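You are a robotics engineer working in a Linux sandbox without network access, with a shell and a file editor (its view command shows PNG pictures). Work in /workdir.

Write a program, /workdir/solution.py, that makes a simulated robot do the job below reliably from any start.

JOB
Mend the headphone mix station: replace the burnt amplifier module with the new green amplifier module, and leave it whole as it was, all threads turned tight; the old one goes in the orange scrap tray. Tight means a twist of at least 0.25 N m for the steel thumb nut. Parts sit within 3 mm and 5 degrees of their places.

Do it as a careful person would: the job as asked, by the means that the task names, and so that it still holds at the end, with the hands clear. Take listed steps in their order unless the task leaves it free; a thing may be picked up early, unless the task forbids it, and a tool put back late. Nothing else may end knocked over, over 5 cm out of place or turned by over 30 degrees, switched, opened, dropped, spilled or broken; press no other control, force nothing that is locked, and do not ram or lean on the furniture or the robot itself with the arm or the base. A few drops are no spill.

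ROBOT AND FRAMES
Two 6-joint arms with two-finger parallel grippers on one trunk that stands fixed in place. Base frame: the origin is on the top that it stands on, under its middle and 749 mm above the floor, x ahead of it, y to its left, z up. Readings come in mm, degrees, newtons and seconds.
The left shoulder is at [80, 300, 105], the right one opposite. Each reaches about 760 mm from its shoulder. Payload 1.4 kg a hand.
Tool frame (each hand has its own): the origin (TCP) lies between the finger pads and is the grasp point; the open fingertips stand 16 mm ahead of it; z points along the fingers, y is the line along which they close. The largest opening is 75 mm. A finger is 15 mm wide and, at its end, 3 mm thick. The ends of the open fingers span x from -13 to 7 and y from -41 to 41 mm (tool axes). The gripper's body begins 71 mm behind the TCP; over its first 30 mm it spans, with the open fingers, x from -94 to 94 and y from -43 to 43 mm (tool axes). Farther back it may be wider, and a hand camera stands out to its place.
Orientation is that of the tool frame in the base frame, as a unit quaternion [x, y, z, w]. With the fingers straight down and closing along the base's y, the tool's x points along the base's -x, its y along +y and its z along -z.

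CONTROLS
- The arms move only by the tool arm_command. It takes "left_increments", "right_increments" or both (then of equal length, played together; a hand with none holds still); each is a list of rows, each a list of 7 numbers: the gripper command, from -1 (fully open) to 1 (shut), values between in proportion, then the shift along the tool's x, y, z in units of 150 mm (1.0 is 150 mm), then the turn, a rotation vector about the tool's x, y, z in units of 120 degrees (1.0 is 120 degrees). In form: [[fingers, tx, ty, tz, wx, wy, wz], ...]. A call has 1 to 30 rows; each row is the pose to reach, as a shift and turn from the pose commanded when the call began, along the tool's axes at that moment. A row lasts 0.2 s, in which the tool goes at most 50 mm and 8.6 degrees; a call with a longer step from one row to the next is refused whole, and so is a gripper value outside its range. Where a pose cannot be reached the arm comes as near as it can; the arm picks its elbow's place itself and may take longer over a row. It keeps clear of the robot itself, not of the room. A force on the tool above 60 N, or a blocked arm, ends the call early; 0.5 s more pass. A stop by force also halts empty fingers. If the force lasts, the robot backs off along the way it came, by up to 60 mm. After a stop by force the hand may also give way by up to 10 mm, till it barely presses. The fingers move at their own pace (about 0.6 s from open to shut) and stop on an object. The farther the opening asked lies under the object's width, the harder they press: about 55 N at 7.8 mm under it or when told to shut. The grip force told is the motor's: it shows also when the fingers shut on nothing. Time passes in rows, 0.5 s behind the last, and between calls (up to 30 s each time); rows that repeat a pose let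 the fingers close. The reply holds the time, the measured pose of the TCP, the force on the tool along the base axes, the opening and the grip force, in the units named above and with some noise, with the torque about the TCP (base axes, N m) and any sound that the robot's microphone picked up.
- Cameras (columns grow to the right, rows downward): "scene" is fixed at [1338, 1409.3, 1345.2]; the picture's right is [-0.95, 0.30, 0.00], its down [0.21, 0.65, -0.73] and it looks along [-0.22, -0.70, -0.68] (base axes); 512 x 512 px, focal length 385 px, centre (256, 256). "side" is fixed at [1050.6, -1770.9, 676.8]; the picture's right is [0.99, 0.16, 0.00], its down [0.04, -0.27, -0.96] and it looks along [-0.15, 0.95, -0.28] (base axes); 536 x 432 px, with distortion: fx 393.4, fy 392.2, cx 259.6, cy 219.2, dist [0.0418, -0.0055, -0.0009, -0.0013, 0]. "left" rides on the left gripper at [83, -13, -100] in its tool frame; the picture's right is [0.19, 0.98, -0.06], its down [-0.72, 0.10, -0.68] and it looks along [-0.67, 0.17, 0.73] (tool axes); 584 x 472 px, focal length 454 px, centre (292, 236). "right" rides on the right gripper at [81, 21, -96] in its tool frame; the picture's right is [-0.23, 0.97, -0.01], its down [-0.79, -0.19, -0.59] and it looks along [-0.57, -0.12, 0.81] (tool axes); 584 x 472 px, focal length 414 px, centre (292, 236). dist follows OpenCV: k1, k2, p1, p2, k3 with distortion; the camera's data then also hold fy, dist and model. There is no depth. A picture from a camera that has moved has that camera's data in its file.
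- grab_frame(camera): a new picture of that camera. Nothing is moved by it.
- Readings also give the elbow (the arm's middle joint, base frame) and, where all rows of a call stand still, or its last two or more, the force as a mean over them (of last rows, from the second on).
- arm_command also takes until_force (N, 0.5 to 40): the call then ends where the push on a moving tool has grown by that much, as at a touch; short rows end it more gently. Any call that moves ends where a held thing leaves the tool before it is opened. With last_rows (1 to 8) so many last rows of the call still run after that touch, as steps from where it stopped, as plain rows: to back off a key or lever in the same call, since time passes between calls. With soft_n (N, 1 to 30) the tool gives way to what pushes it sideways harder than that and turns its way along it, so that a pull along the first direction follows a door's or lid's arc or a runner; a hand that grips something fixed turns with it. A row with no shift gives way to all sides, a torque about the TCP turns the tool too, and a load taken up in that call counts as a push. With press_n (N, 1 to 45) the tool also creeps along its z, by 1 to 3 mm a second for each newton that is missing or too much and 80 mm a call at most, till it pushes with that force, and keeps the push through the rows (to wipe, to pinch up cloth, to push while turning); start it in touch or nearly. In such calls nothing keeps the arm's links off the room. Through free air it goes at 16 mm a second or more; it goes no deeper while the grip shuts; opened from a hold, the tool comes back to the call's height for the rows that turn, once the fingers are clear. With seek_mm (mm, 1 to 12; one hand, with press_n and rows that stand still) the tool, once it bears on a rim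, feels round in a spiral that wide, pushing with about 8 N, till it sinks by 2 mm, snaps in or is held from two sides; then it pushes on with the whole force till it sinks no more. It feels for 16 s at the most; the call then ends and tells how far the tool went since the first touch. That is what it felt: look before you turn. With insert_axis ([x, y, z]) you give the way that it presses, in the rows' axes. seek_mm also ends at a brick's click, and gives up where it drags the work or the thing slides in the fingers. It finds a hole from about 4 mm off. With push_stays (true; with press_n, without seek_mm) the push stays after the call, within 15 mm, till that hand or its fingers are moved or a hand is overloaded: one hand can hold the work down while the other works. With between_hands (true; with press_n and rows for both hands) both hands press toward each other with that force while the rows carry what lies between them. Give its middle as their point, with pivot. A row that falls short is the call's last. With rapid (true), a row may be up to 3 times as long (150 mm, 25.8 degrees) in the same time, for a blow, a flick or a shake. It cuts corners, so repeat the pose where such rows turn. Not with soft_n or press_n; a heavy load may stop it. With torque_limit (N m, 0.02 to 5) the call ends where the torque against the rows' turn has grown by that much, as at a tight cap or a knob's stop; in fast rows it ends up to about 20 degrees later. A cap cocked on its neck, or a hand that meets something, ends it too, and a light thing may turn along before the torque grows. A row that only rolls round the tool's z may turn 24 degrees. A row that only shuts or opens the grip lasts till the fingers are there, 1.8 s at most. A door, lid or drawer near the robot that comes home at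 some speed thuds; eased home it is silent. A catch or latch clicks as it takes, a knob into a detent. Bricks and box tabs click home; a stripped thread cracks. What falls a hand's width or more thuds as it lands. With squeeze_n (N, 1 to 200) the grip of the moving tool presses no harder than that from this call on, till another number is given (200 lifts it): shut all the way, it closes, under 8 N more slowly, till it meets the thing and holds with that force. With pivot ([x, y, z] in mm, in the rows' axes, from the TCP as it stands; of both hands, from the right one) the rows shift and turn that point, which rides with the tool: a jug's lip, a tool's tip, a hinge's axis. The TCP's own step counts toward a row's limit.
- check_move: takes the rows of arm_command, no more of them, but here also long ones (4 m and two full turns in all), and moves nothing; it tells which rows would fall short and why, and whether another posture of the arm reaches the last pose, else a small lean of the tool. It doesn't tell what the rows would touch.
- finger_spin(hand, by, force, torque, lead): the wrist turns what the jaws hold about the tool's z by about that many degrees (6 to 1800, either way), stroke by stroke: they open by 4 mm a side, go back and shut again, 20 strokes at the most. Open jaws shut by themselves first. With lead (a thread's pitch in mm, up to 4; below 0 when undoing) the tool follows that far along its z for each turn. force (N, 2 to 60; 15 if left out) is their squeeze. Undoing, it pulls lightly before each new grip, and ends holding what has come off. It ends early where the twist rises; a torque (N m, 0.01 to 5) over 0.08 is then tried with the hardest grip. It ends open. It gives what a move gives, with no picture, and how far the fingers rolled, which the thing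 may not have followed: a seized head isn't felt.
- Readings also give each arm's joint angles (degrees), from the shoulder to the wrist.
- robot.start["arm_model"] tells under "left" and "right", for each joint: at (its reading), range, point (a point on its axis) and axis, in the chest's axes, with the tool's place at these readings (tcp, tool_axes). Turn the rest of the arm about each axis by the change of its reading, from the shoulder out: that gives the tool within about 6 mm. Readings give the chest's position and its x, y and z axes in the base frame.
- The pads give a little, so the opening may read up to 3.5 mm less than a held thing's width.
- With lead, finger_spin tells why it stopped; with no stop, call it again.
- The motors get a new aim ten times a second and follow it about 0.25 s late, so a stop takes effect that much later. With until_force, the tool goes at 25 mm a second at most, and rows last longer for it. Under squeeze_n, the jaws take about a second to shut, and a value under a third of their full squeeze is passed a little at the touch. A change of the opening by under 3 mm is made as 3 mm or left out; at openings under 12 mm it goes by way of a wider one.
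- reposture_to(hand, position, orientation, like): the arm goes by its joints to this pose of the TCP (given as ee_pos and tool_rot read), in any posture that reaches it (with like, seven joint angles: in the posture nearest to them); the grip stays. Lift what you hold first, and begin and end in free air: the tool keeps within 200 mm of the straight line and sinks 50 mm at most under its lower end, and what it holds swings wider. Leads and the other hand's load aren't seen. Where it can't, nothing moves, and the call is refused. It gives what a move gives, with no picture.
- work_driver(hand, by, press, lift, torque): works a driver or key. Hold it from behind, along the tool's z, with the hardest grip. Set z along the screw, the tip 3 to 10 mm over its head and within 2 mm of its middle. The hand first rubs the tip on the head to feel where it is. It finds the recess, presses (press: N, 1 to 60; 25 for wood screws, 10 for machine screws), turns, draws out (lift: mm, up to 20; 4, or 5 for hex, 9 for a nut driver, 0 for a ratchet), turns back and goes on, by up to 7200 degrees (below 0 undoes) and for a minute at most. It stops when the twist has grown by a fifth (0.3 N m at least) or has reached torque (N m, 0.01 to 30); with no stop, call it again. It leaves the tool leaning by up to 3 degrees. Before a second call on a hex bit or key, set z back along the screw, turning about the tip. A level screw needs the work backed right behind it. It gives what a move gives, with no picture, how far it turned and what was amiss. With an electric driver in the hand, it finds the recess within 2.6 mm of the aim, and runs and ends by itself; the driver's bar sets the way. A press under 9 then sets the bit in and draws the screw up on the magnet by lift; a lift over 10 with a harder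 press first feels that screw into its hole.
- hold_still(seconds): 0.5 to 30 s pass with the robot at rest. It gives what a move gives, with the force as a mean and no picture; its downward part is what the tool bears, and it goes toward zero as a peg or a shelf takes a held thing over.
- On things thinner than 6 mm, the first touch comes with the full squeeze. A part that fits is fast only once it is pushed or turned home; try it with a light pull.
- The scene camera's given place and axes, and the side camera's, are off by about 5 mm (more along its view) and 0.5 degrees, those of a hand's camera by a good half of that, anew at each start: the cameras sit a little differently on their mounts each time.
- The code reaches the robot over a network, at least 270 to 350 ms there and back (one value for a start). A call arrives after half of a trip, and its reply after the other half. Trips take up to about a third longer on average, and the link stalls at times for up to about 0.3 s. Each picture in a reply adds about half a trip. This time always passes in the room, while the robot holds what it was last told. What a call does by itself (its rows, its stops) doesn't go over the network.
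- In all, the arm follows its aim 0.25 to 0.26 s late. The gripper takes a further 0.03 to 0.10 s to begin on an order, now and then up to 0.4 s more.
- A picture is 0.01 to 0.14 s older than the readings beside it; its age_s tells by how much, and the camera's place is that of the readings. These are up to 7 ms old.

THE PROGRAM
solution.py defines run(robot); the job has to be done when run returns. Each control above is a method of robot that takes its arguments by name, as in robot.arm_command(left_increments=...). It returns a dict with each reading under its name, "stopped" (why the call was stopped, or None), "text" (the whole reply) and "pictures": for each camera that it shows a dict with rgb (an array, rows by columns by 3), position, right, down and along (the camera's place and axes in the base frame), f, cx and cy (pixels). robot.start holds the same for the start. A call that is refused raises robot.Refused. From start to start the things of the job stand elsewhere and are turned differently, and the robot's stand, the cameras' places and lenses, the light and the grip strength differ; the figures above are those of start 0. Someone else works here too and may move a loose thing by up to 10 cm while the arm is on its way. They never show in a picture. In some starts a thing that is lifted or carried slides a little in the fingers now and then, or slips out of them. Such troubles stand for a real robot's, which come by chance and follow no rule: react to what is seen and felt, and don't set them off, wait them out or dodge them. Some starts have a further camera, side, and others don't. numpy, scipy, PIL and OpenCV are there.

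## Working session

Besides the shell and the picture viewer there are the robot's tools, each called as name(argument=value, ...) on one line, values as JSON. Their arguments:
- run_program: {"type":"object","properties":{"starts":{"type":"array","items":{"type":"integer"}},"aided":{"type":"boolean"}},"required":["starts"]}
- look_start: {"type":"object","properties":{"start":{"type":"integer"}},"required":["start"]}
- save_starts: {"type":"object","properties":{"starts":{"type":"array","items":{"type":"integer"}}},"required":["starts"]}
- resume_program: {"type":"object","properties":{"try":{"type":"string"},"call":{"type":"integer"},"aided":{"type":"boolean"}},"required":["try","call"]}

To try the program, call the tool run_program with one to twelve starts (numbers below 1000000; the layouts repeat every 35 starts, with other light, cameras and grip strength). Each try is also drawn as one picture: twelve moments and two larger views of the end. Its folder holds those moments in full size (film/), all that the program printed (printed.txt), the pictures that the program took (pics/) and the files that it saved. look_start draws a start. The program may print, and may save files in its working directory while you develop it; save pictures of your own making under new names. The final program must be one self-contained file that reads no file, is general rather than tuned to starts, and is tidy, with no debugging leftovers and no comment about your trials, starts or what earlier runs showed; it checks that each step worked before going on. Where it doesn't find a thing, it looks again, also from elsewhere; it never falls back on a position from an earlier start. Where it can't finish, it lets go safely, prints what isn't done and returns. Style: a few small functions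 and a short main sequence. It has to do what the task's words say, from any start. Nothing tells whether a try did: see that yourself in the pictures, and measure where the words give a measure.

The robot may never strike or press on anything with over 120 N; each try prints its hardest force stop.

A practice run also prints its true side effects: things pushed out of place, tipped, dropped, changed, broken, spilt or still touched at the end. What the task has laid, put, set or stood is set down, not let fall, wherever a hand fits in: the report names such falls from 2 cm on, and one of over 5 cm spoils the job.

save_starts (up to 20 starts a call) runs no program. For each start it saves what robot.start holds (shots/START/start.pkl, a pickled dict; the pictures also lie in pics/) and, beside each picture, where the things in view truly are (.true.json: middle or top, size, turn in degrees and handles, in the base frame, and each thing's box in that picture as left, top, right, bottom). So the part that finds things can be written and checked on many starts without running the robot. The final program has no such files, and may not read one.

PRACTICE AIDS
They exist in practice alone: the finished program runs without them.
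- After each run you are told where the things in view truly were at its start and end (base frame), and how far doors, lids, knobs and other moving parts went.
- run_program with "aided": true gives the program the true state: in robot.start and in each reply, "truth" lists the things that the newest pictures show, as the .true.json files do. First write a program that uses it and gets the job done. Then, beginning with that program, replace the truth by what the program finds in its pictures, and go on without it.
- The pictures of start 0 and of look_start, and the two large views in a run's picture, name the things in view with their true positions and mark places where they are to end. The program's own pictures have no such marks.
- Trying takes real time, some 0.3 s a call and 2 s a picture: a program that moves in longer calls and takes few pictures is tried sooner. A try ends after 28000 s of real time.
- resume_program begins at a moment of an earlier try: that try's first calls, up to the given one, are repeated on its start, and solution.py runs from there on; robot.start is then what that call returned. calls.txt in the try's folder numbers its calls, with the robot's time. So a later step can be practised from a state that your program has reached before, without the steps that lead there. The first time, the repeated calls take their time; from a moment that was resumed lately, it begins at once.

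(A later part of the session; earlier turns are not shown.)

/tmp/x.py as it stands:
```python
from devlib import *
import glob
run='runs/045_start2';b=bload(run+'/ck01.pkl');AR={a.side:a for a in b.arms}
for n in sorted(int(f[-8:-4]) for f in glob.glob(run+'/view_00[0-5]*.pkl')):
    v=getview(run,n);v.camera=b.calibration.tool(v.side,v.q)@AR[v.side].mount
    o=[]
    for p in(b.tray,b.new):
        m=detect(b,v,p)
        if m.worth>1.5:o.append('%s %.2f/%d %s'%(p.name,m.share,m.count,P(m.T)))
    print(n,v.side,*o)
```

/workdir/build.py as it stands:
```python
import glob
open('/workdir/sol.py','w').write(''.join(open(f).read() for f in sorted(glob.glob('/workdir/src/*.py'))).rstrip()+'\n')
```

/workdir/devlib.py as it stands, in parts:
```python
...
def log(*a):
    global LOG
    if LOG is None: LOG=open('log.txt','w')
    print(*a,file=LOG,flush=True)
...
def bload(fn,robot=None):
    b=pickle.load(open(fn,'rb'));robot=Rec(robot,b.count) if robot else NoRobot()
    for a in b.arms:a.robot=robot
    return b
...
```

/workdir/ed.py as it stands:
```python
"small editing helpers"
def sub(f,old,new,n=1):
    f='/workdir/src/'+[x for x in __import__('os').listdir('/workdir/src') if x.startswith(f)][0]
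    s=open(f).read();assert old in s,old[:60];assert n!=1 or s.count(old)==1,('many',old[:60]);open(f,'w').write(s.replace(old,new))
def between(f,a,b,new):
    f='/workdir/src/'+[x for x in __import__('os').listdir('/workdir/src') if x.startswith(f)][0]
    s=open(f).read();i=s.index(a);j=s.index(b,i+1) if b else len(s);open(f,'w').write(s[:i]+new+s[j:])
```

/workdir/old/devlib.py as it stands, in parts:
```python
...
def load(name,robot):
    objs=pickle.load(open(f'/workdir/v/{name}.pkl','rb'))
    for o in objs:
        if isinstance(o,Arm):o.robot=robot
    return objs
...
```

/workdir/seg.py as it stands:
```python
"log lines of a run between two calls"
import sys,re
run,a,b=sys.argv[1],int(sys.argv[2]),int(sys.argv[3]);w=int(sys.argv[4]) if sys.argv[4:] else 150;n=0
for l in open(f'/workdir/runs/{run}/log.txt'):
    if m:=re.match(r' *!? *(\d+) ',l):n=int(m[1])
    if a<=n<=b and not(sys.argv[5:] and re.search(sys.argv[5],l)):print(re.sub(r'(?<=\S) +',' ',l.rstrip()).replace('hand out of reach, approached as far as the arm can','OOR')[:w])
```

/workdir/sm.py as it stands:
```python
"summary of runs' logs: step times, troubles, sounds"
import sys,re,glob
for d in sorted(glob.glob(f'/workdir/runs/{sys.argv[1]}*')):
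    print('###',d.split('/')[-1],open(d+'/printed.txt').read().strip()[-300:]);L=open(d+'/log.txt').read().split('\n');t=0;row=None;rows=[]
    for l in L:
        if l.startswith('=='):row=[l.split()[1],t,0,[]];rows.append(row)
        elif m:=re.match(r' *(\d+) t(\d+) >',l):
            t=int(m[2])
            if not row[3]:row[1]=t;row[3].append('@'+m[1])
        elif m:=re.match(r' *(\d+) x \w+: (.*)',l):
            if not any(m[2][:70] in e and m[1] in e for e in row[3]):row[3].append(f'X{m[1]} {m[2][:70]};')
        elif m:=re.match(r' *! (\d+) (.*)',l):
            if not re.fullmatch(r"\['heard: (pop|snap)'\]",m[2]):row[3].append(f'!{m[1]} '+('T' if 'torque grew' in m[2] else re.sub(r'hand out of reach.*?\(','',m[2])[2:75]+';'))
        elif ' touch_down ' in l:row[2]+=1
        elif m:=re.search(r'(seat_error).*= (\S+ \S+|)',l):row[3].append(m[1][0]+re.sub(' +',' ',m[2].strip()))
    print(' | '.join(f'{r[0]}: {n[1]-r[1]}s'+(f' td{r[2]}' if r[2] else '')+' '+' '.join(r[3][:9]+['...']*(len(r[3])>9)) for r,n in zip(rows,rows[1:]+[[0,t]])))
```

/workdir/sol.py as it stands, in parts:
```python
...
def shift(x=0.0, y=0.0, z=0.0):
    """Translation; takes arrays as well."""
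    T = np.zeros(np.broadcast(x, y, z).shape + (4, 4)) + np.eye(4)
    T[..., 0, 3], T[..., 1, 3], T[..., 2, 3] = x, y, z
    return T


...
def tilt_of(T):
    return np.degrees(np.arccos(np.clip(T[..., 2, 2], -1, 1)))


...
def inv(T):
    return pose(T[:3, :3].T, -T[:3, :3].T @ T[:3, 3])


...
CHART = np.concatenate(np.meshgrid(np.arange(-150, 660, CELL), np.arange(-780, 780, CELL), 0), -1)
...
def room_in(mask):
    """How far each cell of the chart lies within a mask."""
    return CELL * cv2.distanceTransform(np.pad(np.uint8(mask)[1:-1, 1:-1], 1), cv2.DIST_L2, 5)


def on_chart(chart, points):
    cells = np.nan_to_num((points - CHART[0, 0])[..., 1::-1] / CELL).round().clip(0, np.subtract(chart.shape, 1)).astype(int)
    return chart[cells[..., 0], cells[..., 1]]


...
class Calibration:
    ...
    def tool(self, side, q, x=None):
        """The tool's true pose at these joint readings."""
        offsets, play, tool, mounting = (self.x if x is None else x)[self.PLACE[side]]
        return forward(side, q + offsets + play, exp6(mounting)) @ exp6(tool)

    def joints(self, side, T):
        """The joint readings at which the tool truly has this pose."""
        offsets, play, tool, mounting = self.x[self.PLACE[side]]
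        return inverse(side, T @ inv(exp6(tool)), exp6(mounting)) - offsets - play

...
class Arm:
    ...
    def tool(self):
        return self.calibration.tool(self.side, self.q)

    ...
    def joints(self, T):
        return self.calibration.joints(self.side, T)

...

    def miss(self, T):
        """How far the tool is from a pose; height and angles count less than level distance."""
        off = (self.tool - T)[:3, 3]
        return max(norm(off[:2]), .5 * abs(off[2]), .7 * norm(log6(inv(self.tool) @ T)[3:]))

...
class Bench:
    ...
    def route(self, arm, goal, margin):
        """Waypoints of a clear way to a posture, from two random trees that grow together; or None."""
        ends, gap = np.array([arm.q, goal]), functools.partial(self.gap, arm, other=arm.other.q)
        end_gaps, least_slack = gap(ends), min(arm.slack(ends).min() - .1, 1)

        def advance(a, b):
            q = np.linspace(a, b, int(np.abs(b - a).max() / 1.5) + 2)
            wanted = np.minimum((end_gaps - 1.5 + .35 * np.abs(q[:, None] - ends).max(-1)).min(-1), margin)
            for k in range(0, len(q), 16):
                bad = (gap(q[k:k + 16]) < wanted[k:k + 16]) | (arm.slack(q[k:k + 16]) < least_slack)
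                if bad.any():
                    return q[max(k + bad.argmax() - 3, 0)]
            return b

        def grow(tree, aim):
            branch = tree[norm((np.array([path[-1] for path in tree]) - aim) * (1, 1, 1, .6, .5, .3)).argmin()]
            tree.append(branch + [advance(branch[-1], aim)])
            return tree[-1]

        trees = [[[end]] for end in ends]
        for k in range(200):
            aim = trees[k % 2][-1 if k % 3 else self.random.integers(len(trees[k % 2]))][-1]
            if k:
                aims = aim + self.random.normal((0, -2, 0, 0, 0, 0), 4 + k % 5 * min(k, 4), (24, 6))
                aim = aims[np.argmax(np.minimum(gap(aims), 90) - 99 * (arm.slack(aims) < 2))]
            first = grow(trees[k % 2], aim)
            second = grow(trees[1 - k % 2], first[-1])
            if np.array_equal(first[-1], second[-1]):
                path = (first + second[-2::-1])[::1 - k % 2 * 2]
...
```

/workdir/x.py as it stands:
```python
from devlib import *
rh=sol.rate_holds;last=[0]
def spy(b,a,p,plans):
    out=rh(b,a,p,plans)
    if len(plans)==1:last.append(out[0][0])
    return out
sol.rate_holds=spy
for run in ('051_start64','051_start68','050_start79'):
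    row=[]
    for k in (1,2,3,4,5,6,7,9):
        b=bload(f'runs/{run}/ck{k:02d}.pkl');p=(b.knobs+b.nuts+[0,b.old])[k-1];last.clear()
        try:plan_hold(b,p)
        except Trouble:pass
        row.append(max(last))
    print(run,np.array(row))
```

run_program(starts=[37,38,39,40,41,42])

```text
start 37: the program ran to its end; ended at 2128 s after 1253 calls; force stops 0; side effects: none; picture: runs/052_start37/film.png
truly, at the start (base frame, mm): mix station case middle [261.0, -26.0, 28.0], turned 89.0 degrees; mix station faceplate middle [261.0, -26.0, 50.0], turned 89.0 degrees; green amplifier module middle [411.0, 164.0, 11.0], turned 74.0 degrees; steel thumb nut middle [226.0, -112.0, 49.0], turned 89.0 degrees; steel thumb nut middle [228.0, 60.0, 49.0], turned 89.0 degrees; red level knob middle [292.0, -110.0, 54.0], turned 89.0 degrees; yellow level knob middle [293.0, -68.0, 54.0], turned 89.0 degrees; green level knob middle [293.0, -26.0, 54.0], turned 89.0 degrees; blue level knob middle [293.0, 16.0, 54.0], turned 89.0 degrees; white level knob middle [294.0, 58.0, 54.0], turned 89.0 degrees; orange scrap tray top [218.0, 222.0, 12.0], turned 174.0 degrees; grey spares board middle [281.0, 229.0, 7.0], turned 90.0 degrees; orange scrap tray middle [218.0, 222.0, 19.0], turned 174.0 degrees; white fan box inner wall middle [344.0, 239.0, -167.0], turned to 0.0 degrees (shut 90.0, open 0.0); blue album cassette middle [249.0, -381.0, -264.0], turned 179.0 degrees; black stylus scale middle [324.0, 215.0, -288.0], turned 94.0 degrees
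truly, at the end (base frame, mm): mix station case middle [261.0, -26.0, 28.0], turned 89.0 degrees; mix station faceplate middle [260.0, -25.0, 50.0], turned 89.0 degrees; green amplifier module middle [237.0, -25.0, 24.0], turned 88.0 degrees; steel thumb nut middle [225.0, -111.0, 49.0], turned 163.0 degrees; steel thumb nut middle [228.0, 61.0, 49.0], turned 166.0 degrees; red level knob middle [291.0, -110.0, 54.0], turned 88.0 degrees; yellow level knob middle [292.0, -68.0, 54.0], turned 89.0 degrees; green level knob middle [293.0, -26.0, 54.0], turned 88.0 degrees; blue level knob middle [293.0, 16.0, 54.0], turned 89.0 degrees; white level knob middle [294.0, 58.0, 54.0], turned 88.0 degrees; burnt amplifier module middle [218.0, 224.0, 24.0], turned 145.0 degrees; orange scrap tray top [218.0, 222.0, 12.0], turned 174.0 degrees; orange scrap tray middle [218.0, 222.0, 19.0], turned 174.0 degrees; grey spares board middle [281.0, 229.0, 7.0], turned 90.0 degrees; yellow kids t-shirt middle [51.0, 535.0, 31.0], its own corners (two of the hem, then the upper outer ends) [[130.0, 537.0, 0.0], [58.0, 530.0, 0.0], [5.0, 635.0, 0.0], [103.0, 456.0, 0.0]], the middle of its top edge [-32.0, 560.0, 4.0], 20% lying open; pink polishing cloth middle [84.0, -589.0, 17.0], its own corners [[90.0, -701.0, 0.0], [76.0, -606.0, 0.0], [-3.0, -527.0, 0.0], [182.0, -577.0, 0.0]], 32% lying open
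truly, parts that move: white fan box inner wall turns from 90 (shut) to 0 (open) degrees: 0 at the start, 0 to 0 on the way, 0 at the end

start 38: the program ran to its end; ended at 2434 s after 1384 calls; force stops 0; side effects: none; picture: runs/052_start38/film.png
truly, at the start (base frame, mm): mix station case middle [295.0, -134.0, 23.0], turned 121.0 degrees; mix station faceplate middle [295.0, -134.0, 45.0], turned 121.0 degrees; green amplifier module middle [398.0, 254.0, 15.0], turned -133.0 degrees; steel thumb nut middle [310.0, -225.0, 44.0], turned 121.0 degrees; steel thumb nut middle [221.0, -78.0, 44.0], turned 121.0 degrees; red level knob middle [366.0, -189.0, 49.0], turned 121.0 degrees; yellow level knob middle [344.0, -153.0, 49.0], turned 121.0 degrees; green level knob middle [322.0, -117.0, 49.0], turned 121.0 degrees; blue level knob middle [300.0, -81.0, 49.0], turned 121.0 degrees; white level knob middle [278.0, -45.0, 49.0], turned 121.0 degrees; orange scrap tray top [256.0, 215.0, 7.0], turned 105.0 degrees; grey spares board middle [305.0, 215.0, 2.0], turned 86.0 degrees; orange scrap tray middle [256.0, 215.0, 14.0], turned 105.0 degrees; white fan box inner wall middle [347.0, 244.0, -172.0], turned to 0.0 degrees (shut 90.0, open 0.0); brown goods board middle [216.0, 470.0, -169.0], turned 91.0 degrees; blue album cassette middle [276.0, -297.0, -269.0], turned -180.0 degrees
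truly, at the end (base frame, mm): mix station case middle [294.0, -134.0, 23.0], turned 121.0 degrees; mix station faceplate middle [294.0, -133.0, 45.0], turned 121.0 degrees; green amplifier module middle [273.0, -146.0, 19.0], turned 123.0 degrees; steel thumb nut middle [309.0, -225.0, 44.0], turned 177.0 degrees; steel thumb nut middle [220.0, -78.0, 44.0], turned 129.0 degrees; red level knob middle [365.0, -189.0, 49.0], turned 121.0 degrees; yellow level knob middle [343.0, -153.0, 49.0], turned 121.0 degrees; green level knob middle [321.0, -117.0, 49.0], turned 121.0 degrees; blue level knob middle [299.0, -81.0, 49.0], turned 121.0 degrees; white level knob middle [278.0, -45.0, 49.0], turned 121.0 degrees; burnt amplifier module middle [256.0, 213.0, 19.0], turned 135.0 degrees; orange scrap tray top [257.0, 215.0, 7.0], turned 105.0 degrees; orange scrap tray middle [257.0, 215.0, 14.0], turned 105.0 degrees; grey spares board middle [305.0, 215.0, 2.0], turned 86.0 degrees; yellow kids t-shirt middle [48.0, 534.0, 25.0], its own corners (two of the hem, then the upper outer ends) [[128.0, 538.0, -5.0], [55.0, 530.0, -5.0], [1.0, 634.0, -5.0], [102.0, 457.0, -5.0]], the middle of its top edge [-35.0, 558.0, -2.0], 20% lying open; pink polishing cloth middle [101.0, -588.0, 12.0], its own corners [[109.0, -700.0, -5.0], [93.0, -606.0, -6.0], [12.0, -528.0, -6.0], [199.0, -575.0, -6.0]], 32% lying open
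truly, parts that move: white fan box inner wall turns from 90 (shut) to 0 (open) degrees: 0 at the start, 0 to 0 on the way, 0 at the end

start 39: the program ran to its end; ended at 1932 s after 1123 calls; force stops 0; side effects: none; picture: runs/052_start39/film.png
truly, at the start (base frame, mm): mix station case middle [327.0, -43.0, 23.0], turned 89.0 degrees; mix station faceplate middle [327.0, -43.0, 45.0], turned 89.0 degrees; green amplifier module middle [362.0, 171.0, 6.0], turned 97.0 degrees; steel thumb nut middle [292.0, -129.0, 44.0], turned 89.0 degrees; steel thumb nut middle [294.0, 43.0, 44.0], turned 89.0 degrees; red level knob middle [358.0, -127.0, 49.0], turned 89.0 degrees; yellow level knob middle [359.0, -85.0, 49.0], turned 89.0 degrees; green level knob middle [359.0, -43.0, 49.0], turned 89.0 degrees; blue level knob middle [360.0, -1.0, 49.0], turned 89.0 degrees; white level knob middle [360.0, 41.0, 49.0], turned 89.0 degrees; orange scrap tray top [237.0, 220.0, 7.0], turned 180.0 degrees; grey spares board middle [268.0, 232.0, 2.0], turned 106.0 degrees; orange scrap tray middle [237.0, 220.0, 14.0], turned 180.0 degrees; yellow kids t-shirt middle [87.0, 515.0, 25.0], its own corners (two of the hem, then the upper outer ends) [[166.0, 510.0, -5.0], [94.0, 510.0, -5.0], [50.0, 618.0, -5.0], [133.0, 432.0, -5.0]], the middle of its top edge [7.0, 547.0, -2.0], 20% lying open
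truly, at the end (base frame, mm): mix station case middle [327.0, -44.0, 23.0], turned 88.0 degrees; mix station faceplate middle [327.0, -45.0, 45.0], turned 88.0 degrees; steel thumb nut middle [290.0, -129.0, 44.0], turned 36.0 degrees; steel thumb nut middle [295.0, 43.0, 44.0], turned 138.0 degrees; green level knob middle [359.0, -45.0, 49.0], turned 88.0 degrees; blue level knob middle [360.0, -3.0, 49.0], turned 88.0 degrees; white level knob middle [361.0, 39.0, 49.0], turned 87.0 degrees; burnt amplifier module middle [235.0, 222.0, 19.0], turned -30.0 degrees; orange scrap tray top [237.0, 220.0, 7.0], turned 180.0 degrees; orange scrap tray middle [237.0, 220.0, 14.0], turned 180.0 degrees; grey spares board middle [268.0, 232.0, 2.0], turned 106.0 degrees; yellow kids t-shirt middle [87.0, 515.0, 25.0], its own corners (two of the hem, then the upper outer ends) [[166.0, 510.0, -5.0], [94.0, 510.0, -5.0], [50.0, 618.0, -5.0], [133.0, 432.0, -5.0]], the middle of its top edge [7.0, 547.0, -2.0], 20% lying open; pink polishing cloth middle [29.0, -608.0, 12.0], its own corners [[26.0, -720.0, -5.0], [20.0, -625.0, -6.0], [-53.0, -540.0, -6.0], [128.0, -604.0, -6.0]], 32% lying open; box leaflet middle [-185.0, 440.0, 228.0], turned 83.0 degrees

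start 40: the program ran to its end; ended at 1911 s after 1063 calls; force stops 0; side effects: none; picture: runs/052_start40/film.png
truly, at the start (base frame, mm): mix station case middle [339.0, -200.0, 26.0], turned 58.0 degrees; mix station faceplate middle [339.0, -200.0, 49.0], turned 58.0 degrees; green amplifier module middle [424.0, 338.0, 9.0], turned -111.0 degrees; steel thumb nut middle [264.0, -255.0, 48.0], turned 58.0 degrees; steel thumb nut middle [356.0, -110.0, 48.0], turned 58.0 degrees; red level knob middle [321.0, -288.0, 53.0], turned 58.0 degrees; yellow level knob middle [343.0, -253.0, 53.0], turned 58.0 degrees; green level knob middle [366.0, -217.0, 53.0], turned 58.0 degrees; blue level knob middle [388.0, -182.0, 53.0], turned 58.0 degrees; white level knob middle [411.0, -146.0, 53.0], turned 58.0 degrees; orange scrap tray top [295.0, 280.0, 10.0], turned -109.0 degrees; orange scrap tray middle [295.0, 280.0, 17.0], turned -109.0 degrees; grey spares board middle [313.0, 250.0, 5.0], turned 87.0 degrees; pink polishing cloth middle [216.0, -587.0, 15.0], its own corners [[234.0, -697.0, -2.0], [210.0, -605.0, -2.0], [122.0, -536.0, -2.0], [312.0, -565.0, -2.0]], 32% lying open; blue album cassette middle [362.0, -281.0, -266.0], turned -175.0 degrees; blue album cassette middle [365.0, -324.0, -266.0], turned -177.0 degrees
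truly, at the end (base frame, mm): mix station case middle [333.0, -198.0, 26.0], turned 59.0 degrees; mix station faceplate middle [333.0, -198.0, 49.0], turned 59.0 degrees; green amplifier module middle [313.0, -185.0, 23.0], turned 59.0 degrees; steel thumb nut middle [259.0, -253.0, 48.0], turned 74.0 degrees; steel thumb nut middle [349.0, -107.0, 48.0], turned 174.0 degrees; red level knob middle [317.0, -286.0, 53.0], turned 58.0 degrees; yellow level knob middle [339.0, -250.0, 53.0], turned 59.0 degrees; green level knob middle [361.0, -214.0, 53.0], turned 58.0 degrees; blue level knob middle [382.0, -179.0, 53.0], turned 58.0 degrees; white level knob middle [404.0, -143.0, 53.0], turned 59.0 degrees; burnt amplifier module middle [294.0, 281.0, 22.0], turned -49.0 degrees; orange scrap tray top [295.0, 280.0, 10.0], turned -109.0 degrees; orange scrap tray middle [295.0, 280.0, 17.0], turned -109.0 degrees; grey spares board middle [313.0, 250.0, 5.0], turned 87.0 degrees; pink polishing cloth middle [216.0, -587.0, 15.0], its own corners [[234.0, -697.0, -2.0], [210.0, -605.0, -2.0], [122.0, -536.0, -2.0], [312.0, -565.0, -2.0]], 32% lying open; yellow kids t-shirt middle [57.0, 526.0, 29.0], its own corners (two of the hem, then the upper outer ends) [[136.0, 537.0, -1.0], [65.0, 522.0, -2.0], [0.0, 620.0, -2.0], [118.0, 454.0, -2.0]], the middle of its top edge [-28.0, 542.0, 2.0], 20% lying open

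start 41: the program ran to its end; ended at 1916 s after 1122 calls; force stops 0; side effects: none; picture: runs/052_start41/film.png
truly, at the start (base frame, mm): mix station case middle [236.0, -84.0, 22.0], turned 125.0 degrees; mix station faceplate middle [236.0, -84.0, 44.0], turned 125.0 degrees; green amplifier module middle [381.0, 285.0, 14.0], turned 14.0 degrees; steel thumb nut middle [257.0, -174.0, 43.0], turned 125.0 degrees; steel thumb nut middle [159.0, -33.0, 43.0], turned 125.0 degrees; red level knob middle [310.0, -135.0, 48.0], turned 125.0 degrees; yellow level knob middle [286.0, -100.0, 48.0], turned 125.0 degrees; green level knob middle [262.0, -66.0, 48.0], turned 125.0 degrees; blue level knob middle [238.0, -31.0, 48.0], turned 125.0 degrees; white level knob middle [214.0, 3.0, 48.0], turned 125.0 degrees; orange scrap tray top [227.0, 240.0, 6.0], turned 89.0 degrees; grey spares board middle [282.0, 259.0, 1.0], turned 98.0 degrees; orange scrap tray middle [227.0, 240.0, 13.0], turned 89.0 degrees; orange memory stick box middle [218.0, 490.0, -157.0], turned 81.0 degrees; brown goods board middle [218.0, 480.0, -170.0], turned 88.0 degrees; teal guitar pick box middle [140.0, 477.0, -157.0], turned 97.0 degrees
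truly, at the end (base frame, mm): mix station case middle [229.0, -84.0, 22.0], turned 127.0 degrees; mix station faceplate middle [229.0, -85.0, 44.0], turned 128.0 degrees; green amplifier module middle [210.0, -98.0, 18.0], turned 128.0 degrees; steel thumb nut middle [254.0, -173.0, 43.0], turned -162.0 degrees; steel thumb nut middle [150.0, -36.0, 43.0], turned -32.0 degrees; red level knob middle [305.0, -131.0, 48.0], turned 127.0 degrees; yellow level knob middle [280.0, -98.0, 48.0], turned 129.0 degrees; green level knob middle [254.0, -64.0, 48.0], turned 128.0 degrees; blue level knob middle [229.0, -31.0, 48.0], turned 128.0 degrees; white level knob middle [203.0, 2.0, 48.0], turned 127.0 degrees; burnt amplifier module middle [225.0, 239.0, 18.0], turned 59.0 degrees; orange scrap tray top [227.0, 240.0, 6.0], turned 89.0 degrees; orange scrap tray middle [227.0, 240.0, 13.0], turned 89.0 degrees; grey spares board middle [282.0, 259.0, 1.0], turned 98.0 degrees; yellow kids t-shirt middle [36.0, 535.0, 24.0], its own corners (two of the hem, then the upper outer ends) [[115.0, 538.0, -6.0], [43.0, 531.0, -6.0], [-10.0, 635.0, -6.0], [89.0, 457.0, -6.0]], the middle of its top edge [-47.0, 560.0, -3.0], 20% lying open; pink polishing cloth middle [78.0, -588.0, 11.0], its own corners [[85.0, -700.0, -6.0], [70.0, -606.0, -7.0], [-10.0, -527.0, -7.0], [176.0, -576.0, -7.0]], 32% lying open

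start 42: the program ran to its end; ended at 1954 s after 1091 calls; force stops 0; side effects: none; picture: runs/052_start42/film.png
truly, at the start (base frame, mm): mix station case middle [234.0, -207.0, 25.0], turned -100.0 degrees; mix station faceplate middle [234.0, -207.0, 47.0], turned -100.0 degrees; green amplifier module middle [98.0, -580.0, 8.0], turned -177.0 degrees; steel thumb nut middle [282.0, -128.0, 46.0], turned -100.0 degrees; steel thumb nut middle [253.0, -297.0, 46.0], turned -100.0 degrees; red level knob middle [216.0, -119.0, 51.0], turned -100.0 degrees; yellow level knob middle [209.0, -160.0, 51.0], turned -100.0 degrees; green level knob middle [202.0, -201.0, 51.0], turned -100.0 degrees; blue level knob middle [195.0, -243.0, 51.0], turned -100.0 degrees; white level knob middle [188.0, -284.0, 51.0], turned -100.0 degrees; orange scrap tray top [215.0, -442.0, 9.0], turned 56.0 degrees; pink polishing cloth middle [261.0, 337.0, 14.0], its own corners [[239.0, 446.0, -3.0], [266.0, 355.0, -3.0], [357.0, 289.0, -3.0], [166.0, 311.0, -3.0]], 32% lying open; care kit leaflet middle [605.0, 259.0, 231.0], turned -83.0 degrees; orange scrap tray middle [215.0, -442.0, 16.0], turned 56.0 degrees; mix station leaflet middle [662.0, -196.0, 231.0], turned -84.0 degrees; grey spares board middle [170.0, -486.0, 4.0], turned -88.0 degrees
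truly, at the end (base frame, mm): mix station case middle [234.0, -207.0, 25.0], turned -99.0 degrees; mix station faceplate middle [235.0, -207.0, 47.0], turned -99.0 degrees; green amplifier module middle [258.0, -211.0, 21.0], turned -100.0 degrees; steel thumb nut middle [282.0, -128.0, 46.0], turned -95.0 degrees; steel thumb nut middle [254.0, -298.0, 46.0], turned 62.0 degrees; red level knob middle [216.0, -119.0, 51.0], turned -99.0 degrees; yellow level knob middle [209.0, -161.0, 51.0], turned -99.0 degrees; green level knob middle [203.0, -202.0, 51.0], turned -99.0 degrees; blue level knob middle [196.0, -244.0, 51.0], turned -100.0 degrees; white level knob middle [189.0, -285.0, 51.0], turned -100.0 degrees; burnt amplifier module middle [216.0, -442.0, 21.0], turned -62.0 degrees; orange scrap tray top [215.0, -442.0, 9.0], turned 56.0 degrees; pink polishing cloth middle [261.0, 337.0, 14.0], its own corners [[239.0, 446.0, -3.0], [266.0, 355.0, -3.0], [357.0, 289.0, -3.0], [166.0, 311.0, -3.0]], 32% lying open; orange scrap tray middle [215.0, -442.0, 16.0], turned 56.0 degrees; grey spares board middle [170.0, -486.0, 4.0], turned -88.0 degrees; care kit leaflet middle [605.0, 259.0, 231.0], turned -83.0 degrees
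truly, parts that move: white fan box inner wall turns from 90 (shut) to 0 (open) degrees: 0 at the start, 0 to 0 on the way, 0 at the end
```

```bash
cd /workdir && python sm.py 052
```

```text
### 052_start37 
0: 260s @0 | 1: 67s @115 | 2: 57s @156 | 3: 55s @196 | 4: 59s @233 | 5: 54s @272 | 6: 191s @309 | 7: 199s @408 | 8: 39s @509 | 9: 154s @536 X587 the burnt module is not where it was; | 10: 280s td5 @634 X658 the new module has slid in the fingers; X792 the new module has slid in the fingers; s0.53 -0.07 | 11: 55s td1 @847 | 12: 207s td1 @888 !972 T s0.88 -3.87 | 13: 212s td1 @980 !1071 T s0.26 -1.84 | 14: 47s td1 @1079 s-0.06 -0.65 | 15: 40s td1 @1112 s0.79 -0.22 | 16: 47s td1 @1143 s0.99 -0.79 | 17: 42s td1 @1182 s-0.43 -0.02 | 18: 53s td1 @1211 s0.12 -1.21
### 052_start38 
0: 259s @0 | 1: 70s @119 | 2: 61s @160 | 3: 116s @202 X217 the fingers missed the green knob; | 4: 60s @278 | 5: 135s @317 X338 the station cannot be held down; | 6: 193s @399 | 7: 207s @493 | 8: 34s @593 | 9: 118s @619 | 10: 124s td4 @698 s0.45 1.07 | 11: 52s td1 @792 | 12: 208s td1 @833 !918 T s-0.54 0.71 | 13: 216s td1 @926 !1007 T s0.27 -3.52 | 14: 52s td1 @1015 s0.15 -0.45 | 15: 330s td1 @1054 X1058 the yellow knob is not where it was; X1123 the yellow knob is not where it was; s-0.59 0.40 | 16: 41s td1 @1255 s-0.23 0.46 | 17: 103s td1 @1288 X1292 the blue knob is not where it was; s0.25 0.35 | 18: 42s td1 @1349 s0.29 -0.50
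### 052_start39 
0: 237s @0 | 1: 66s @107 | 2: 57s @149 | 3: 68s @190 | 4: 73s @235 | 5: 58s @282 | 6: 188s @323 | 7: 188s @419 | 8: 43s @515 | 9: 210s @544 X587 the burnt module is not where it was; | 10: 41s td1 @665 s0.62 -0.40 | 11: 58s td1 @700 | 12: 191s td1 @747 !827 T s-0.71 -5.36 | 13: 216s td1 @835 !937 T s-1.67 -2.52 | 14: 59s td1 @945 s0.48 0.09 | 15: 39s td1 @990 s0.83 0.44 | 16: 47s td1 @1021 s-1.19 0.13 | 17: 43s td1 @1056 s0.28 0.10 | 18: 40s td1 @1088 s0.39 -0.55
### 052_start40 
0: 232s @0 | 1: 72s @107 | 2: 57s @151 | 3: 60s @188 | 4: 57s @227 | 5: 62s @262 | 6: 195s @299 | 7: 206s @397 | 8: 31s @492 | 9: 118s @517 | 10: 86s td1 @593 s0.42 -0.17 | 11: 58s td1 @650 | 12: 218s td1 @694 !783 T s-0.62 -7.68 | 13: 224s td1 @791 !878 T s-0.70 -11.41 | 14: 62s td1 @886 s0.28 -0.94 | 15: 40s td1 @931 s0.07 0.41 | 16: 37s td1 @962 s0.10 -0.19 | 17: 49s td1 @989 s0.06 -0.69 | 18: 36s td1 @1026 s-0.55 0.53
### 052_start41 
0: 220s @0 | 1: 68s @103 | 2: 60s @147 | 3: 65s @185 | 4: 70s @228 | 5: 65s @272 | 6: 194s @316 | 7: 211s @416 | 8: 42s @522 | 9: 71s @551 | 10: 43s td1 @596 s0.70 0.01 | 11: 121s td1 @631 !653 heard: thud', 'stopped in row 9 (right hand): the held thing left the too; X653 the right arm was stopped: stopped in row 9 (right hand): the held thi; | 12: 211s td1 @719 !814 T s-0.70 -2.39 | 13: 214s td1 @822 !914 T s0.12 -1.85 | 14: 59s td1 @922 s0.93 -0.98 | 15: 43s td1 @967 s0.60 1.73 | 16: 42s td1 @1001 s0.46 0.31 | 17: 51s td1 @1036 s-1.01 -0.20 | 18: 51s td1 @1077 s-0.04 -0.86
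### 052_start42 
0: 208s @0 | 1: 70s @93 | 2: 63s @135 | 3: 64s @174 | 4: 68s @216 | 5: 65s @257 | 6: 218s @299 | 7: 196s @398 | 8: 37s @493 | 9: 72s @519 | 10: 92s td3 @566 s1.26 0.08 | 11: 72s td1 @638 | 12: 223s td1 @693 !784 T s-0.81 -5.42 | 13: 223s td1 @792 !880 T s-0.07 -5.56 | 14: 54s td1 @888 s1.08 0.06 | 15: 44s td1 @924 s0.79 -0.84 | 16: 63s td1 @953 s-1.04 0.10 | 17: 66s td1 @999 s-1.15 -0.66 | 18: 46s td1 @1051 s-0.83 -0.70
```

View /workdir/runs/052_start39/film.png

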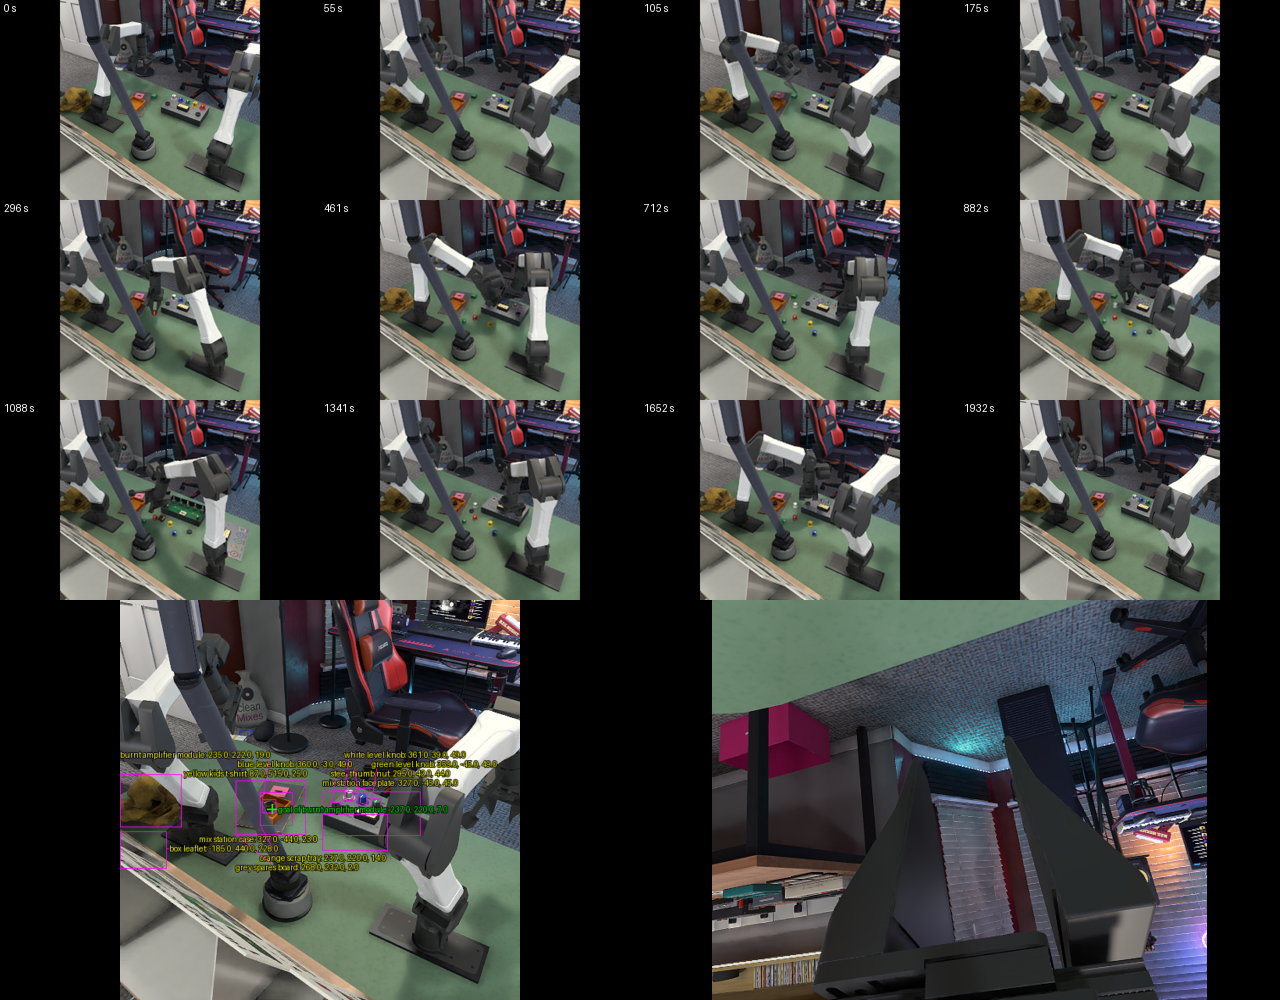

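```bash
cd /workdir && python seg.py 052_start41 643 705 135 'track|trim' | head -48; python seg.py 052_start38 205 222 135 | head -12; python seg.py 052_start38 325 340 170 | head -12
```

```text
    644 check_hand right = M0.97/224 (277.5 -425.8 -0.2 y37.0 t0.6) [-1.56 25.99 18.57 0.02 0.29 -0.05] w29.6
   647 check_hand right = M0.97/223 (280.2 -429.1 48.2 y37.1 t1.8) [-1.56 25.99 18.57 0.02 0.29 -0.05] w29.6
  647 pick_up faceplate = right
 647 fetch faceplate = right
 647 t1132 > post_watcher right
  651 sight left 0.84/293 [ 0.53 -0.12 -1.24 -0.41 -0.02 -0.14] moved [0.1 0.03 0.02]
 651 post_watcher right = <function post_watcher.<locals
 651 t1139 > enter right 1 <function post_watcher.<locals
   ! 653 ['heard: thud', 'stopped in row 9 (right hand): the held thing left the tool; the commanded pose is now the measured one']
  653 x enter: the right arm was stopped: stopped in row 9 (right hand): the held thing left the tool; the commanded pose is now the me
 653 x lay_plate: the right arm was stopped: stopped in row 9 (right hand): the held thing left the tool; the commanded pose is now the
653 t1143 > recover
 656 t1146 > find_station
  657 anchor right = False [ 0.03 0.02 -0.06 -0.3 -0.05 0.09]
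  660 anchor left = False [ 0.2 0.01 -0.03 0.02 0.41 0.24]
  663 sight left 0.95/430 [ 0.21 1.59 -0.07 -0. 0.09 -0.11] moved [0.02 0.12 0.02]
663 t1156 > lay_plate faceplate
 663 t1156 > fetch faceplate
  663 t1156 > pick_up faceplate
   663 t1156 > find faceplate
     668 detect_near faceplate (337.5 -546.5 -4.5 y30.2 t39.1) = M0.95/321 (341.9 -523.1 2.3 y37.4 t0.7)
     671 detect_near faceplate (337.5 -546.5 -4.5 y30.2 t39.1) = M0.32/80 (347.6 -529.3 -10.8 y38.8 t37.2)
    671 confirm faceplate (337.5 -546.5 -4.5 y30.2 t39.1) = True
   671 plan_pick faceplate = right (0.0 26.0 19.0 y0.0 t180.0)
   671 t1171 > take right faceplate (0.0 26.0 19.0 y0.0 t180.0)
    675 locate faceplate = True (343.1 -520.6 1.2 y38.0 t0.6)
    679 locate faceplate = True (344.3 -520.8 1.3 y38.0 t0.7)
    682 check_hand right = M0.96/220 (344.0 -521.0 1.3 y37.9 t0.7) [ 0.27 25.98 17.54 -0.06 0.01 0.04] w29.6
   685 check_hand right = M0.96/218 (347.6 -524.3 49.0 y38.0 t2.0) [ 0.27 25.98 17.54 -0.06 0.01 0.04] w29.6
  685 pick_up faceplate = right cpu3
 685 fetch faceplate = right cpu3
 685 t1191 > post_watcher right
  691 sight left 0.82/384 [ 0.3 0.14 -1.18 -0.03 -0.11 -0.07] moved [-0.12 0.02 -0.02]
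 691 post_watcher right = <function post_watcher.<locals
 691 t1204 > enter right 1 <function post_watcher.<locals
   694 check_hand right = M0.96/219 (231.0 -80.5 84.6 y127.0 t0.6) [ 0.27 25.97 17.54 -0.06 0.01 0.04] w29.6
   698 check_hand right = M0.96/218 (229.6 -80.1 64.0 y127.7 t2.0) [ 0.27 25.97 17.54 -0.06 0.01 0.04] w29.6
   701 check_hand right = M0.96/218 (231.5 -81.9 64.4 y127.3 t2.0) [ 0.27 25.97 17.54 -0.06 0.01 0.04] w29.6
   704 check_hand right = M0.96/219 (230.9 -81.2 64.0 y127.3 t1.9) [ 0.27 25.97 17.54 -0.06 0.01 0.04] w29.6
  206 sight right 0.91/360 [-0.24 1.07 0.22 0.2 -0.06 -0.21] moved [-0.02 0.09 -0.02]
  210 sight right 0.89/302 [ 1.7 -0.75 -1. -0.29 -0.18 0.17] moved [-0.02 0.04 0.02]
  217 x take: the fingers missed the green knob
 217 x pull_off: the fingers missed the green knob
217 t414 > recover
 222 t419 > find_station
  327 sight left 0.72/270 [-0.06 -0.38 -0.05 -0.01 0.14 -0.04] moved [ 0.3 -0.06 0.01]
  331 check_hand left = M0.87/54 (285.8 -57.5 38.2 y118.7 t0.7) [ 1.77 -0.16 23.75 -22.42 -0.78 -178.11] w19.9
 335 sight right 0.89/295 [0.66 1.47 1.02 0.24 0.15 0.08] moved [ 0.01 0.16 -0.01]
 338 x pull_off: the station cannot be held down
338 t604 > recover
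 339 t605 > let_go left
```

```bash
cd /workdir && cat > rt.py <<'E'
"replays the carrying routes of traced runs"
from devlib import *
import glob
tot=[]
for run in sorted(glob.glob('runs/05[12]_*')):
    b=bload(run+'/ck18.pkl');views=sorted(int(f[-8:-4]) for f in glob.glob(run+'/view_*.pkl'));Q={};lets=[int(l.split()[0]) for l in open(run+'/log.txt') if '> let_go' in l]
    for l in open(run+'/joints.txt'):
        w=l.split();n=int(w[0]);x=np.array(w[4:34],float).reshape(5,6)
        prev=[k for k in views if k<n]
        if w[2].startswith('travel') and prev and not any(prev[-1]<=k<n for k in lets):
            d=pickle.load(open(f'{run}/view_{prev[-1]:04d}.pkl','rb'))
            if d['side']!=w[1] and len(prev)>1:d=pickle.load(open(f'{run}/view_{prev[-2]:04d}.pkl','rb'));d['held']=d['held'] if d['held']=='faceplate' else None
            if d['held'] and d['side']==w[1]:
                for p in b.parts:p.seated,p.T=d['parts'][p.name]
                a=b.arms[w[1]=='right'];a.q=x[0];a.other.q=Q[a.other.side];a.other.part=None;a.width=d['width'];a.grasp=d['grasp'];a.part=next(p for p in b.parts if p.name==d['held'])
                t=time.time();path=b.route(a,x[2],25)
                if path is None:print(run,n,'none');continue
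                pts=np.vstack([np.linspace(p,q,12) for p,q in itertools.pairwise([a.q,*path])]);T=b.calibration.tool(a.side,pts)@inv(a.grasp)
                inland=on_chart(room_in(b.top|(CHART[...,0]<150)),T[:,:3,3]);z=T[:,2,3];tl=tilt_of(T)
                row=[len(path),z.max()-max(z[0],z[-1]),tl.max()-max(tl[0],tl[-1]),inland.min(),min(inland[0],inland[-1])];tot.append(row)
                if row[1]>45 or row[2]>12 or row[3]<min(row[4]-15,40):print(run[5:],n,d['held'],np.round(row))
        Q[w[1]]=x[4]
tot=np.array(tot);print(len(tot),(tot[:,0]>1).sum(),tot.mean(0))
E
OMP_NUM_THREADS=1 python rt.py | tail -40
```

```text
052_start38 486 left thumb nut [  3.  77.  17. 159. 165.]
052_start38 611 faceplate [  2.   5.  13. 117. 171.]
052_start38 656 burnt module [  2.  87.   7. 108. 108.]
052_start38 716 new module [  3. 105.  21.  48.  57.]
052_start38 853 left thumb nut [  3.  74.  20. 162. 162.]
052_start38 946 right thumb nut [  2.  80.  16. 246. 246.]
052_start38 1240 yellow knob [  2.  70.  18.  81. 126.]
052_start39 275 blue knob [  2.  20.  14. 108. 108.]
052_start39 412 left thumb nut [  2.   5.  13. 168. 168.]
052_start39 508 right thumb nut [  2.  36.  22. 171. 171.]
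052_start39 574 burnt module [  2.  54.   7. 168. 168.]
052_start39 681 new module [  2.  84.  15.  90. 102.]
052_start39 722 faceplate [  3.  34.  14. 101. 144.]
052_start39 764 left thumb nut [  2.  63.  30. 168. 168.]
052_start39 1006 yellow knob [  2.  75.  19. 108. 108.]
052_start39 1041 green knob [  2.  70.   6.  92. 111.]
052_start39 1108 white knob [  2.  69.   9. 105. 105.]
052_start40 144 red knob [  2.   9.  12. 171. 171.]
052_start40 255 blue knob [  2.  53.  10.  93. 108.]
052_start40 390 left thumb nut [  2.  32.  13. 189. 222.]
052_start40 485 right thumb nut [  2.  44.  12.  66. 108.]
052_start40 509 faceplate [  2. 122.  43. 123. 156.]
052_start40 612 new module [ 2. 60. 32. 72. 84.]
052_start40 810 right thumb nut [  2.  74.  15.  90. 111.]
052_start40 906 red knob [  2.  40.  14. 153. 174.]
052_start40 947 yellow knob [  2.  33.  14. 105. 156.]
052_start40 978 green knob [  2.  49.  14.  93. 135.]
052_start41 221 green knob [  3.  38.  16. 195. 195.]
052_start41 586 burnt module [  2. 106.  16. 144. 246.]
052_start41 612 new module [ 2. 69.  1. 92. 92.]
052_start41 843 right thumb nut [  3.  36.  14. 174. 177.]
052_start41 1018 green knob [  2.  81.  21. 187. 204.]
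052_start42 128 red knob [  3.  19.  24. 258. 258.]
052_start42 582 new module [  2.  56.  14. 138. 201.]
052_start42 712 left thumb nut [  2. 118.  51. 159. 201.]
052_start42 814 right thumb nut [  2.  55.  12. 131. 131.]
052_start42 908 red knob [  2.  79.  15. 258. 258.]
052_start42 940 yellow knob [  2.  46.  18. 114. 117.]
052_start42 969 green knob [  2.  62.  24. 105. 165.]
229 229 [  2.18  33.53   9.91 142.98 160.13]
```

```bash
cd /workdir && cat > x2.py <<'E'
from ed import *
sub('f_bench','''        """Waypoints of a clear way to a posture, from two random trees that grow together; or None."""
''','''        """Waypoints of a clear way to a posture, or None: a low arch, or else what two random trees find as they grow together."""
''')
sub('f_bench','''        trees = [[[end]] for end in ends]
''','''        tools = self.calibration.tool(arm.side, ends)
        for top in tools[:, 2, 3].max() + np.arange(2, 75, 9) if arm.part else ():
            path = np.array([arm.q, *arm.joints(shift(z=top - tools[:, 2, 3]) @ tools), goal])
            if np.isfinite(path).all() and all(np.array_equal(advance(a, b), b) for a, b in itertools.pairwise(path)):
                return list(path[1:])
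        trees = [[[end]] for end in ends]
''')
E
python x2.py && python build.py && sed -i 's/print(len(tot),/print(len(tot),(tot[:,0]==3).sum(),/' rt.py && OMP_NUM_THREADS=1 python rt.py | tail -40
```

```text
051_start106 147 red knob [  3.  19.  13. 195. 195.]
051_start57 608 new module [ 3. 30. 33. 30. 30.]
051_start64 645 new module [  2.  57.  11. 105. 150.]
051_start64 856 left thumb nut [  3.  27.  19. 138. 162.]
051_start64 1211 white knob [  2.  74.  15. 264. 264.]
051_start68 282 white knob [  3. 129.  23. 228. 228.]
051_start68 1032 white knob [  3.  65.  19. 237. 237.]
051_start70 488 left thumb nut [  3.  52.   0. 123. 126.]
051_start70 618 faceplate [  3.  34.  16. 147. 183.]
051_start70 689 burnt module [ 3. 20. 26. 60. 78.]
051_start70 717 new module [ 3. 99.  7. 18. 99.]
052_start37 225 green knob [  3.  33.  12. 150. 171.]
052_start37 667 new module [  3.  71.   0.  93. 120.]
052_start37 700 new module [  3.  78.   0.  84. 108.]
052_start38 1214 yellow knob [ 2. 47.  0. 82. 82.]
052_start39 536 faceplate [  2.  18.  14. 117. 144.]
052_start39 722 faceplate [  3.   4.  13. 133. 144.]
052_start40 612 new module [ 3. 38. 29. 66. 84.]
052_start41 687 faceplate [  2.  42.  15.  30. 105.]
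052_start42 128 red knob [  3.  19.  24. 258. 258.]
229 214 229 [  2.93  15.71   1.77 151.91 160.13]
```

```bash
cd /workdir && cat > x2.py <<'E'
from ed import *
sub('f_bench','''        tools = self.calibration.tool(arm.side, ends)
        for top in tools[:, 2, 3].max() + np.arange(2, 75, 9) if arm.part else ():
            path = np.array([arm.q, *arm.joints(shift(z=top - tools[:, 2, 3]) @ tools), goal])
            if np.isfinite(path).all() and all(np.array_equal(advance(a, b), b) for a, b in itertools.pairwise(path)):
                return list(path[1:])
''','''        for path in arm.arches(goal) if arm.part else ():
            if np.isfinite(path).all() and all(np.array_equal(advance(a, b), b) for a, b in itertools.pairwise(path)):
                return path[1:]
''')
sub('e_arm','''    def miss(self, T):
''','''    def arches(self, goal):
        """Ways to a posture that go up, across and down; the lowest first, and straight across before curved."""
        tools = self.calibration.tool(self.side, np.linspace(self.q, goal, 5))
        x, y, z = tools[:, :3, 3].T
        for top, straight in itertools.product(max(z[0], z[-1]) + np.arange(2, 75, 9), (1, 0, -.7)):
            moves = shift(*(straight * (np.linspace(c[0], c[-1], 5) - c) for c in (x, y)), top - z)
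            yield [self.q, *self.joints(moves @ tools), goal]

    def miss(self, T):
''')
E
python x2.py && python build.py && sed -i 's/(tot\[:,0\]==3)/(tot[:,0]==6)/' rt.py && time OMP_NUM_THREADS=1 python rt.py | tail -40
```

```text
051_start106 147 red knob [  3.  19.  13. 195. 195.]
051_start57 608 new module [ 3. 30. 33. 30. 30.]
051_start64 645 new module [  2.  57.  11. 105. 150.]
051_start64 856 left thumb nut [  3.  27.  19. 138. 162.]
051_start64 1211 white knob [  2.  74.  15. 264. 264.]
051_start68 282 white knob [  3. 129.  23. 228. 228.]
051_start68 1032 white knob [  3.  65.  19. 237. 237.]
051_start70 618 faceplate [  3.  34.  16. 147. 183.]
051_start70 689 burnt module [ 6. 11. 26. 58. 78.]
051_start70 717 new module [ 3. 99.  7. 18. 99.]
052_start37 225 green knob [  3.  33.  12. 150. 171.]
052_start37 667 new module [  6.  53.   0. 117. 120.]
052_start37 700 new module [  6.  51.   0. 108. 108.]
052_start39 536 faceplate [  2.  18.  14. 117. 144.]
052_start39 722 faceplate [  3.   4.  13. 133. 144.]
052_start40 612 new module [ 6. 22. 29. 84. 84.]
052_start41 687 faceplate [  2.  42.  15.  30. 105.]
229 202 229 [  5.58  12.9    1.72 154.71 160.13]
real	0m32.640s
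user	0m32.223s
sys	0m0.254s
```

```bash
cd /workdir && sed 's/^                pts=np.vstack/                if len(path)!=6:print(run[5:],n,d["held"],b.gap(a,np.array([a.q,x[2]]),other=a.other.q),*[(b.gap(a,np.array(p),other=a.other.q).round(),b.gap(a,np.array(p)).round(),a.slack(np.array(p)).min().round()) for p in list(a.arches(x[2]))[6:7]])\n&/; s/if row\[1\]>45/if 0 and row[1]>45 and 0/; s/or row\[2\]>12 or row\[3\]<min(row\[4\]-15,40)//' rt.py > x.py && OMP_NUM_THREADS=1 python x.py | sed 's/array//g; s/np.float64//; s/\.,/ /g; s/  */ /g'
```

```text
051_start106 147 red knob [22.37 36.18] (([22 42 41 49 59 63 36.]), ([22 42 41 49 59 63 36.]), (-1.0))
051_start57 484 right thumb nut [29.24 22.37] (([29 49 48 54 60 72 22.]), ([29 49 48 54 60 72 22.]), (-7.0))
051_start57 608 new module [37.14 28.24] (([37 37 50 48 27 40 28.]), ([37 37 50 48 27 40 28.]), (-4.0))
051_start57 1033 blue knob [32.3 23.52] (([32 95 67 43 42 40 24.]), ([32 95 67 43 42 40 24.]), (-7.0))
051_start64 302 white knob [22.37 30.76] (([22 31 51 42 21 43 31.]), ([22 31 51 42 21 43 31.]), (-1.0))
051_start64 430 left thumb nut [25.07 22.37] (([25 44 36 42 67 77 22.]), ([25 44 36 42 67 77 22.]), (-5.0))
051_start64 592 burnt module [26.82 30.03] (([27 43 27 18 43 34 30.]), ([27 43 27 18 43 34 30.]), (-7.0))
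051_start64 645 new module [21.93 27.24] (([22 46 47 59 31 42 27.]), ([22 46 47 59 31 42 27.]), (-0.0))
051_start64 801 faceplate [13. 23.68] (([13 29 51 24 33 44 24.]), ([13 29 51 28 34 44 24.]), (8.0))
051_start64 856 left thumb nut [18.54 18.77] (([19 70 60 35 27 37 19.]), ([19 70 60 35 27 37 19.]), (-5.0))
051_start64 1211 white knob [28.5 23.86] (([28 32 38 17 50 39 24.]), ([28 44 38 17 50 39 24.]), (-3.0))
051_start68 207 green knob [22.34 21.22] (([22 39 40 52 38 23 21.]), ([22 39 40 52 38 23 21.]), (-0.0))
051_start68 244 blue knob [23.47 22.88] (([23 40 41 45 38 24 23.]), ([23 40 41 45 38 24 23.]), (-1.0))
051_start68 282 white knob [20.2 31.74] (([20 20 33 33 1 32 32.]), ([20 20 33 33 7 32 32.]), (-5.0))
051_start68 379 left thumb nut [28.79 22.31] (([29 48 46 53 60 73 22.]), ([29 48 46 53 60 73 22.]), (-10.0))
051_start68 1032 white knob [25.36 19.72] (([25 26 3 28 33 20 20.]), ([25 26 12 28 33 20 20.]), (-7.0))
051_start70 618 faceplate [26.45 39.68] (([26 29 22 46 30 48 40.]), ([26 29 22 46 30 48 40.]), (3.0))
051_start70 717 new module [50.51 20.31] (([51 74 42 49 35 17 20.]), ([51 74 42 49 35 40 24.]), (-3.0))
051_start70 814 faceplate [37.75 21.97] (([ 38 -12 42 41 28 26 22.]), ([43 56 42 41 28 26 22.]), (0.0))
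052_start37 225 green knob [23.38 35.43] (([23 39 36 42 45 71 35.]), ([23 39 36 42 45 71 35.]), (-3.0))
052_start37 1200 blue knob [24.92 23.73] (([25 57 45 43 42 39 24.]), ([25 57 45 43 42 39 24.]), (-6.0))
052_start39 536 faceplate [24.83 20.81] (([25 45 45 45 34 11 21.]), ([25 45 45 45 34 11 21.]), (7.0))
052_start39 722 faceplate [20.83 22.37] (([21 11 33 43 42 22 22.]), ([21 11 33 43 42 42 22.]), (7.0))
052_start40 552 burnt module [31.27 40.31] (([31 36 25 33 50 74 40.]), ([31 36 25 33 50 74 40.]), (2.0))
052_start41 177 yellow knob [22.08 36.26] (([22 42 34 35 41 67 36.]), ([22 42 34 35 41 69 36.]), (-3.0))
052_start41 687 faceplate [-2. 31.34] (([-2 30 31 36 60 51 31.]), ([-2 30 31 36 60 51 31.]), (11.0))
052_start41 739 left thumb nut [18.22 18.51] (([18 67 44 28 28 37 19.]), ([18 67 44 28 28 37 19.]), (1.0))
229 202 229 [ 5.58 12.9 1.72 154.71 160.13]
```

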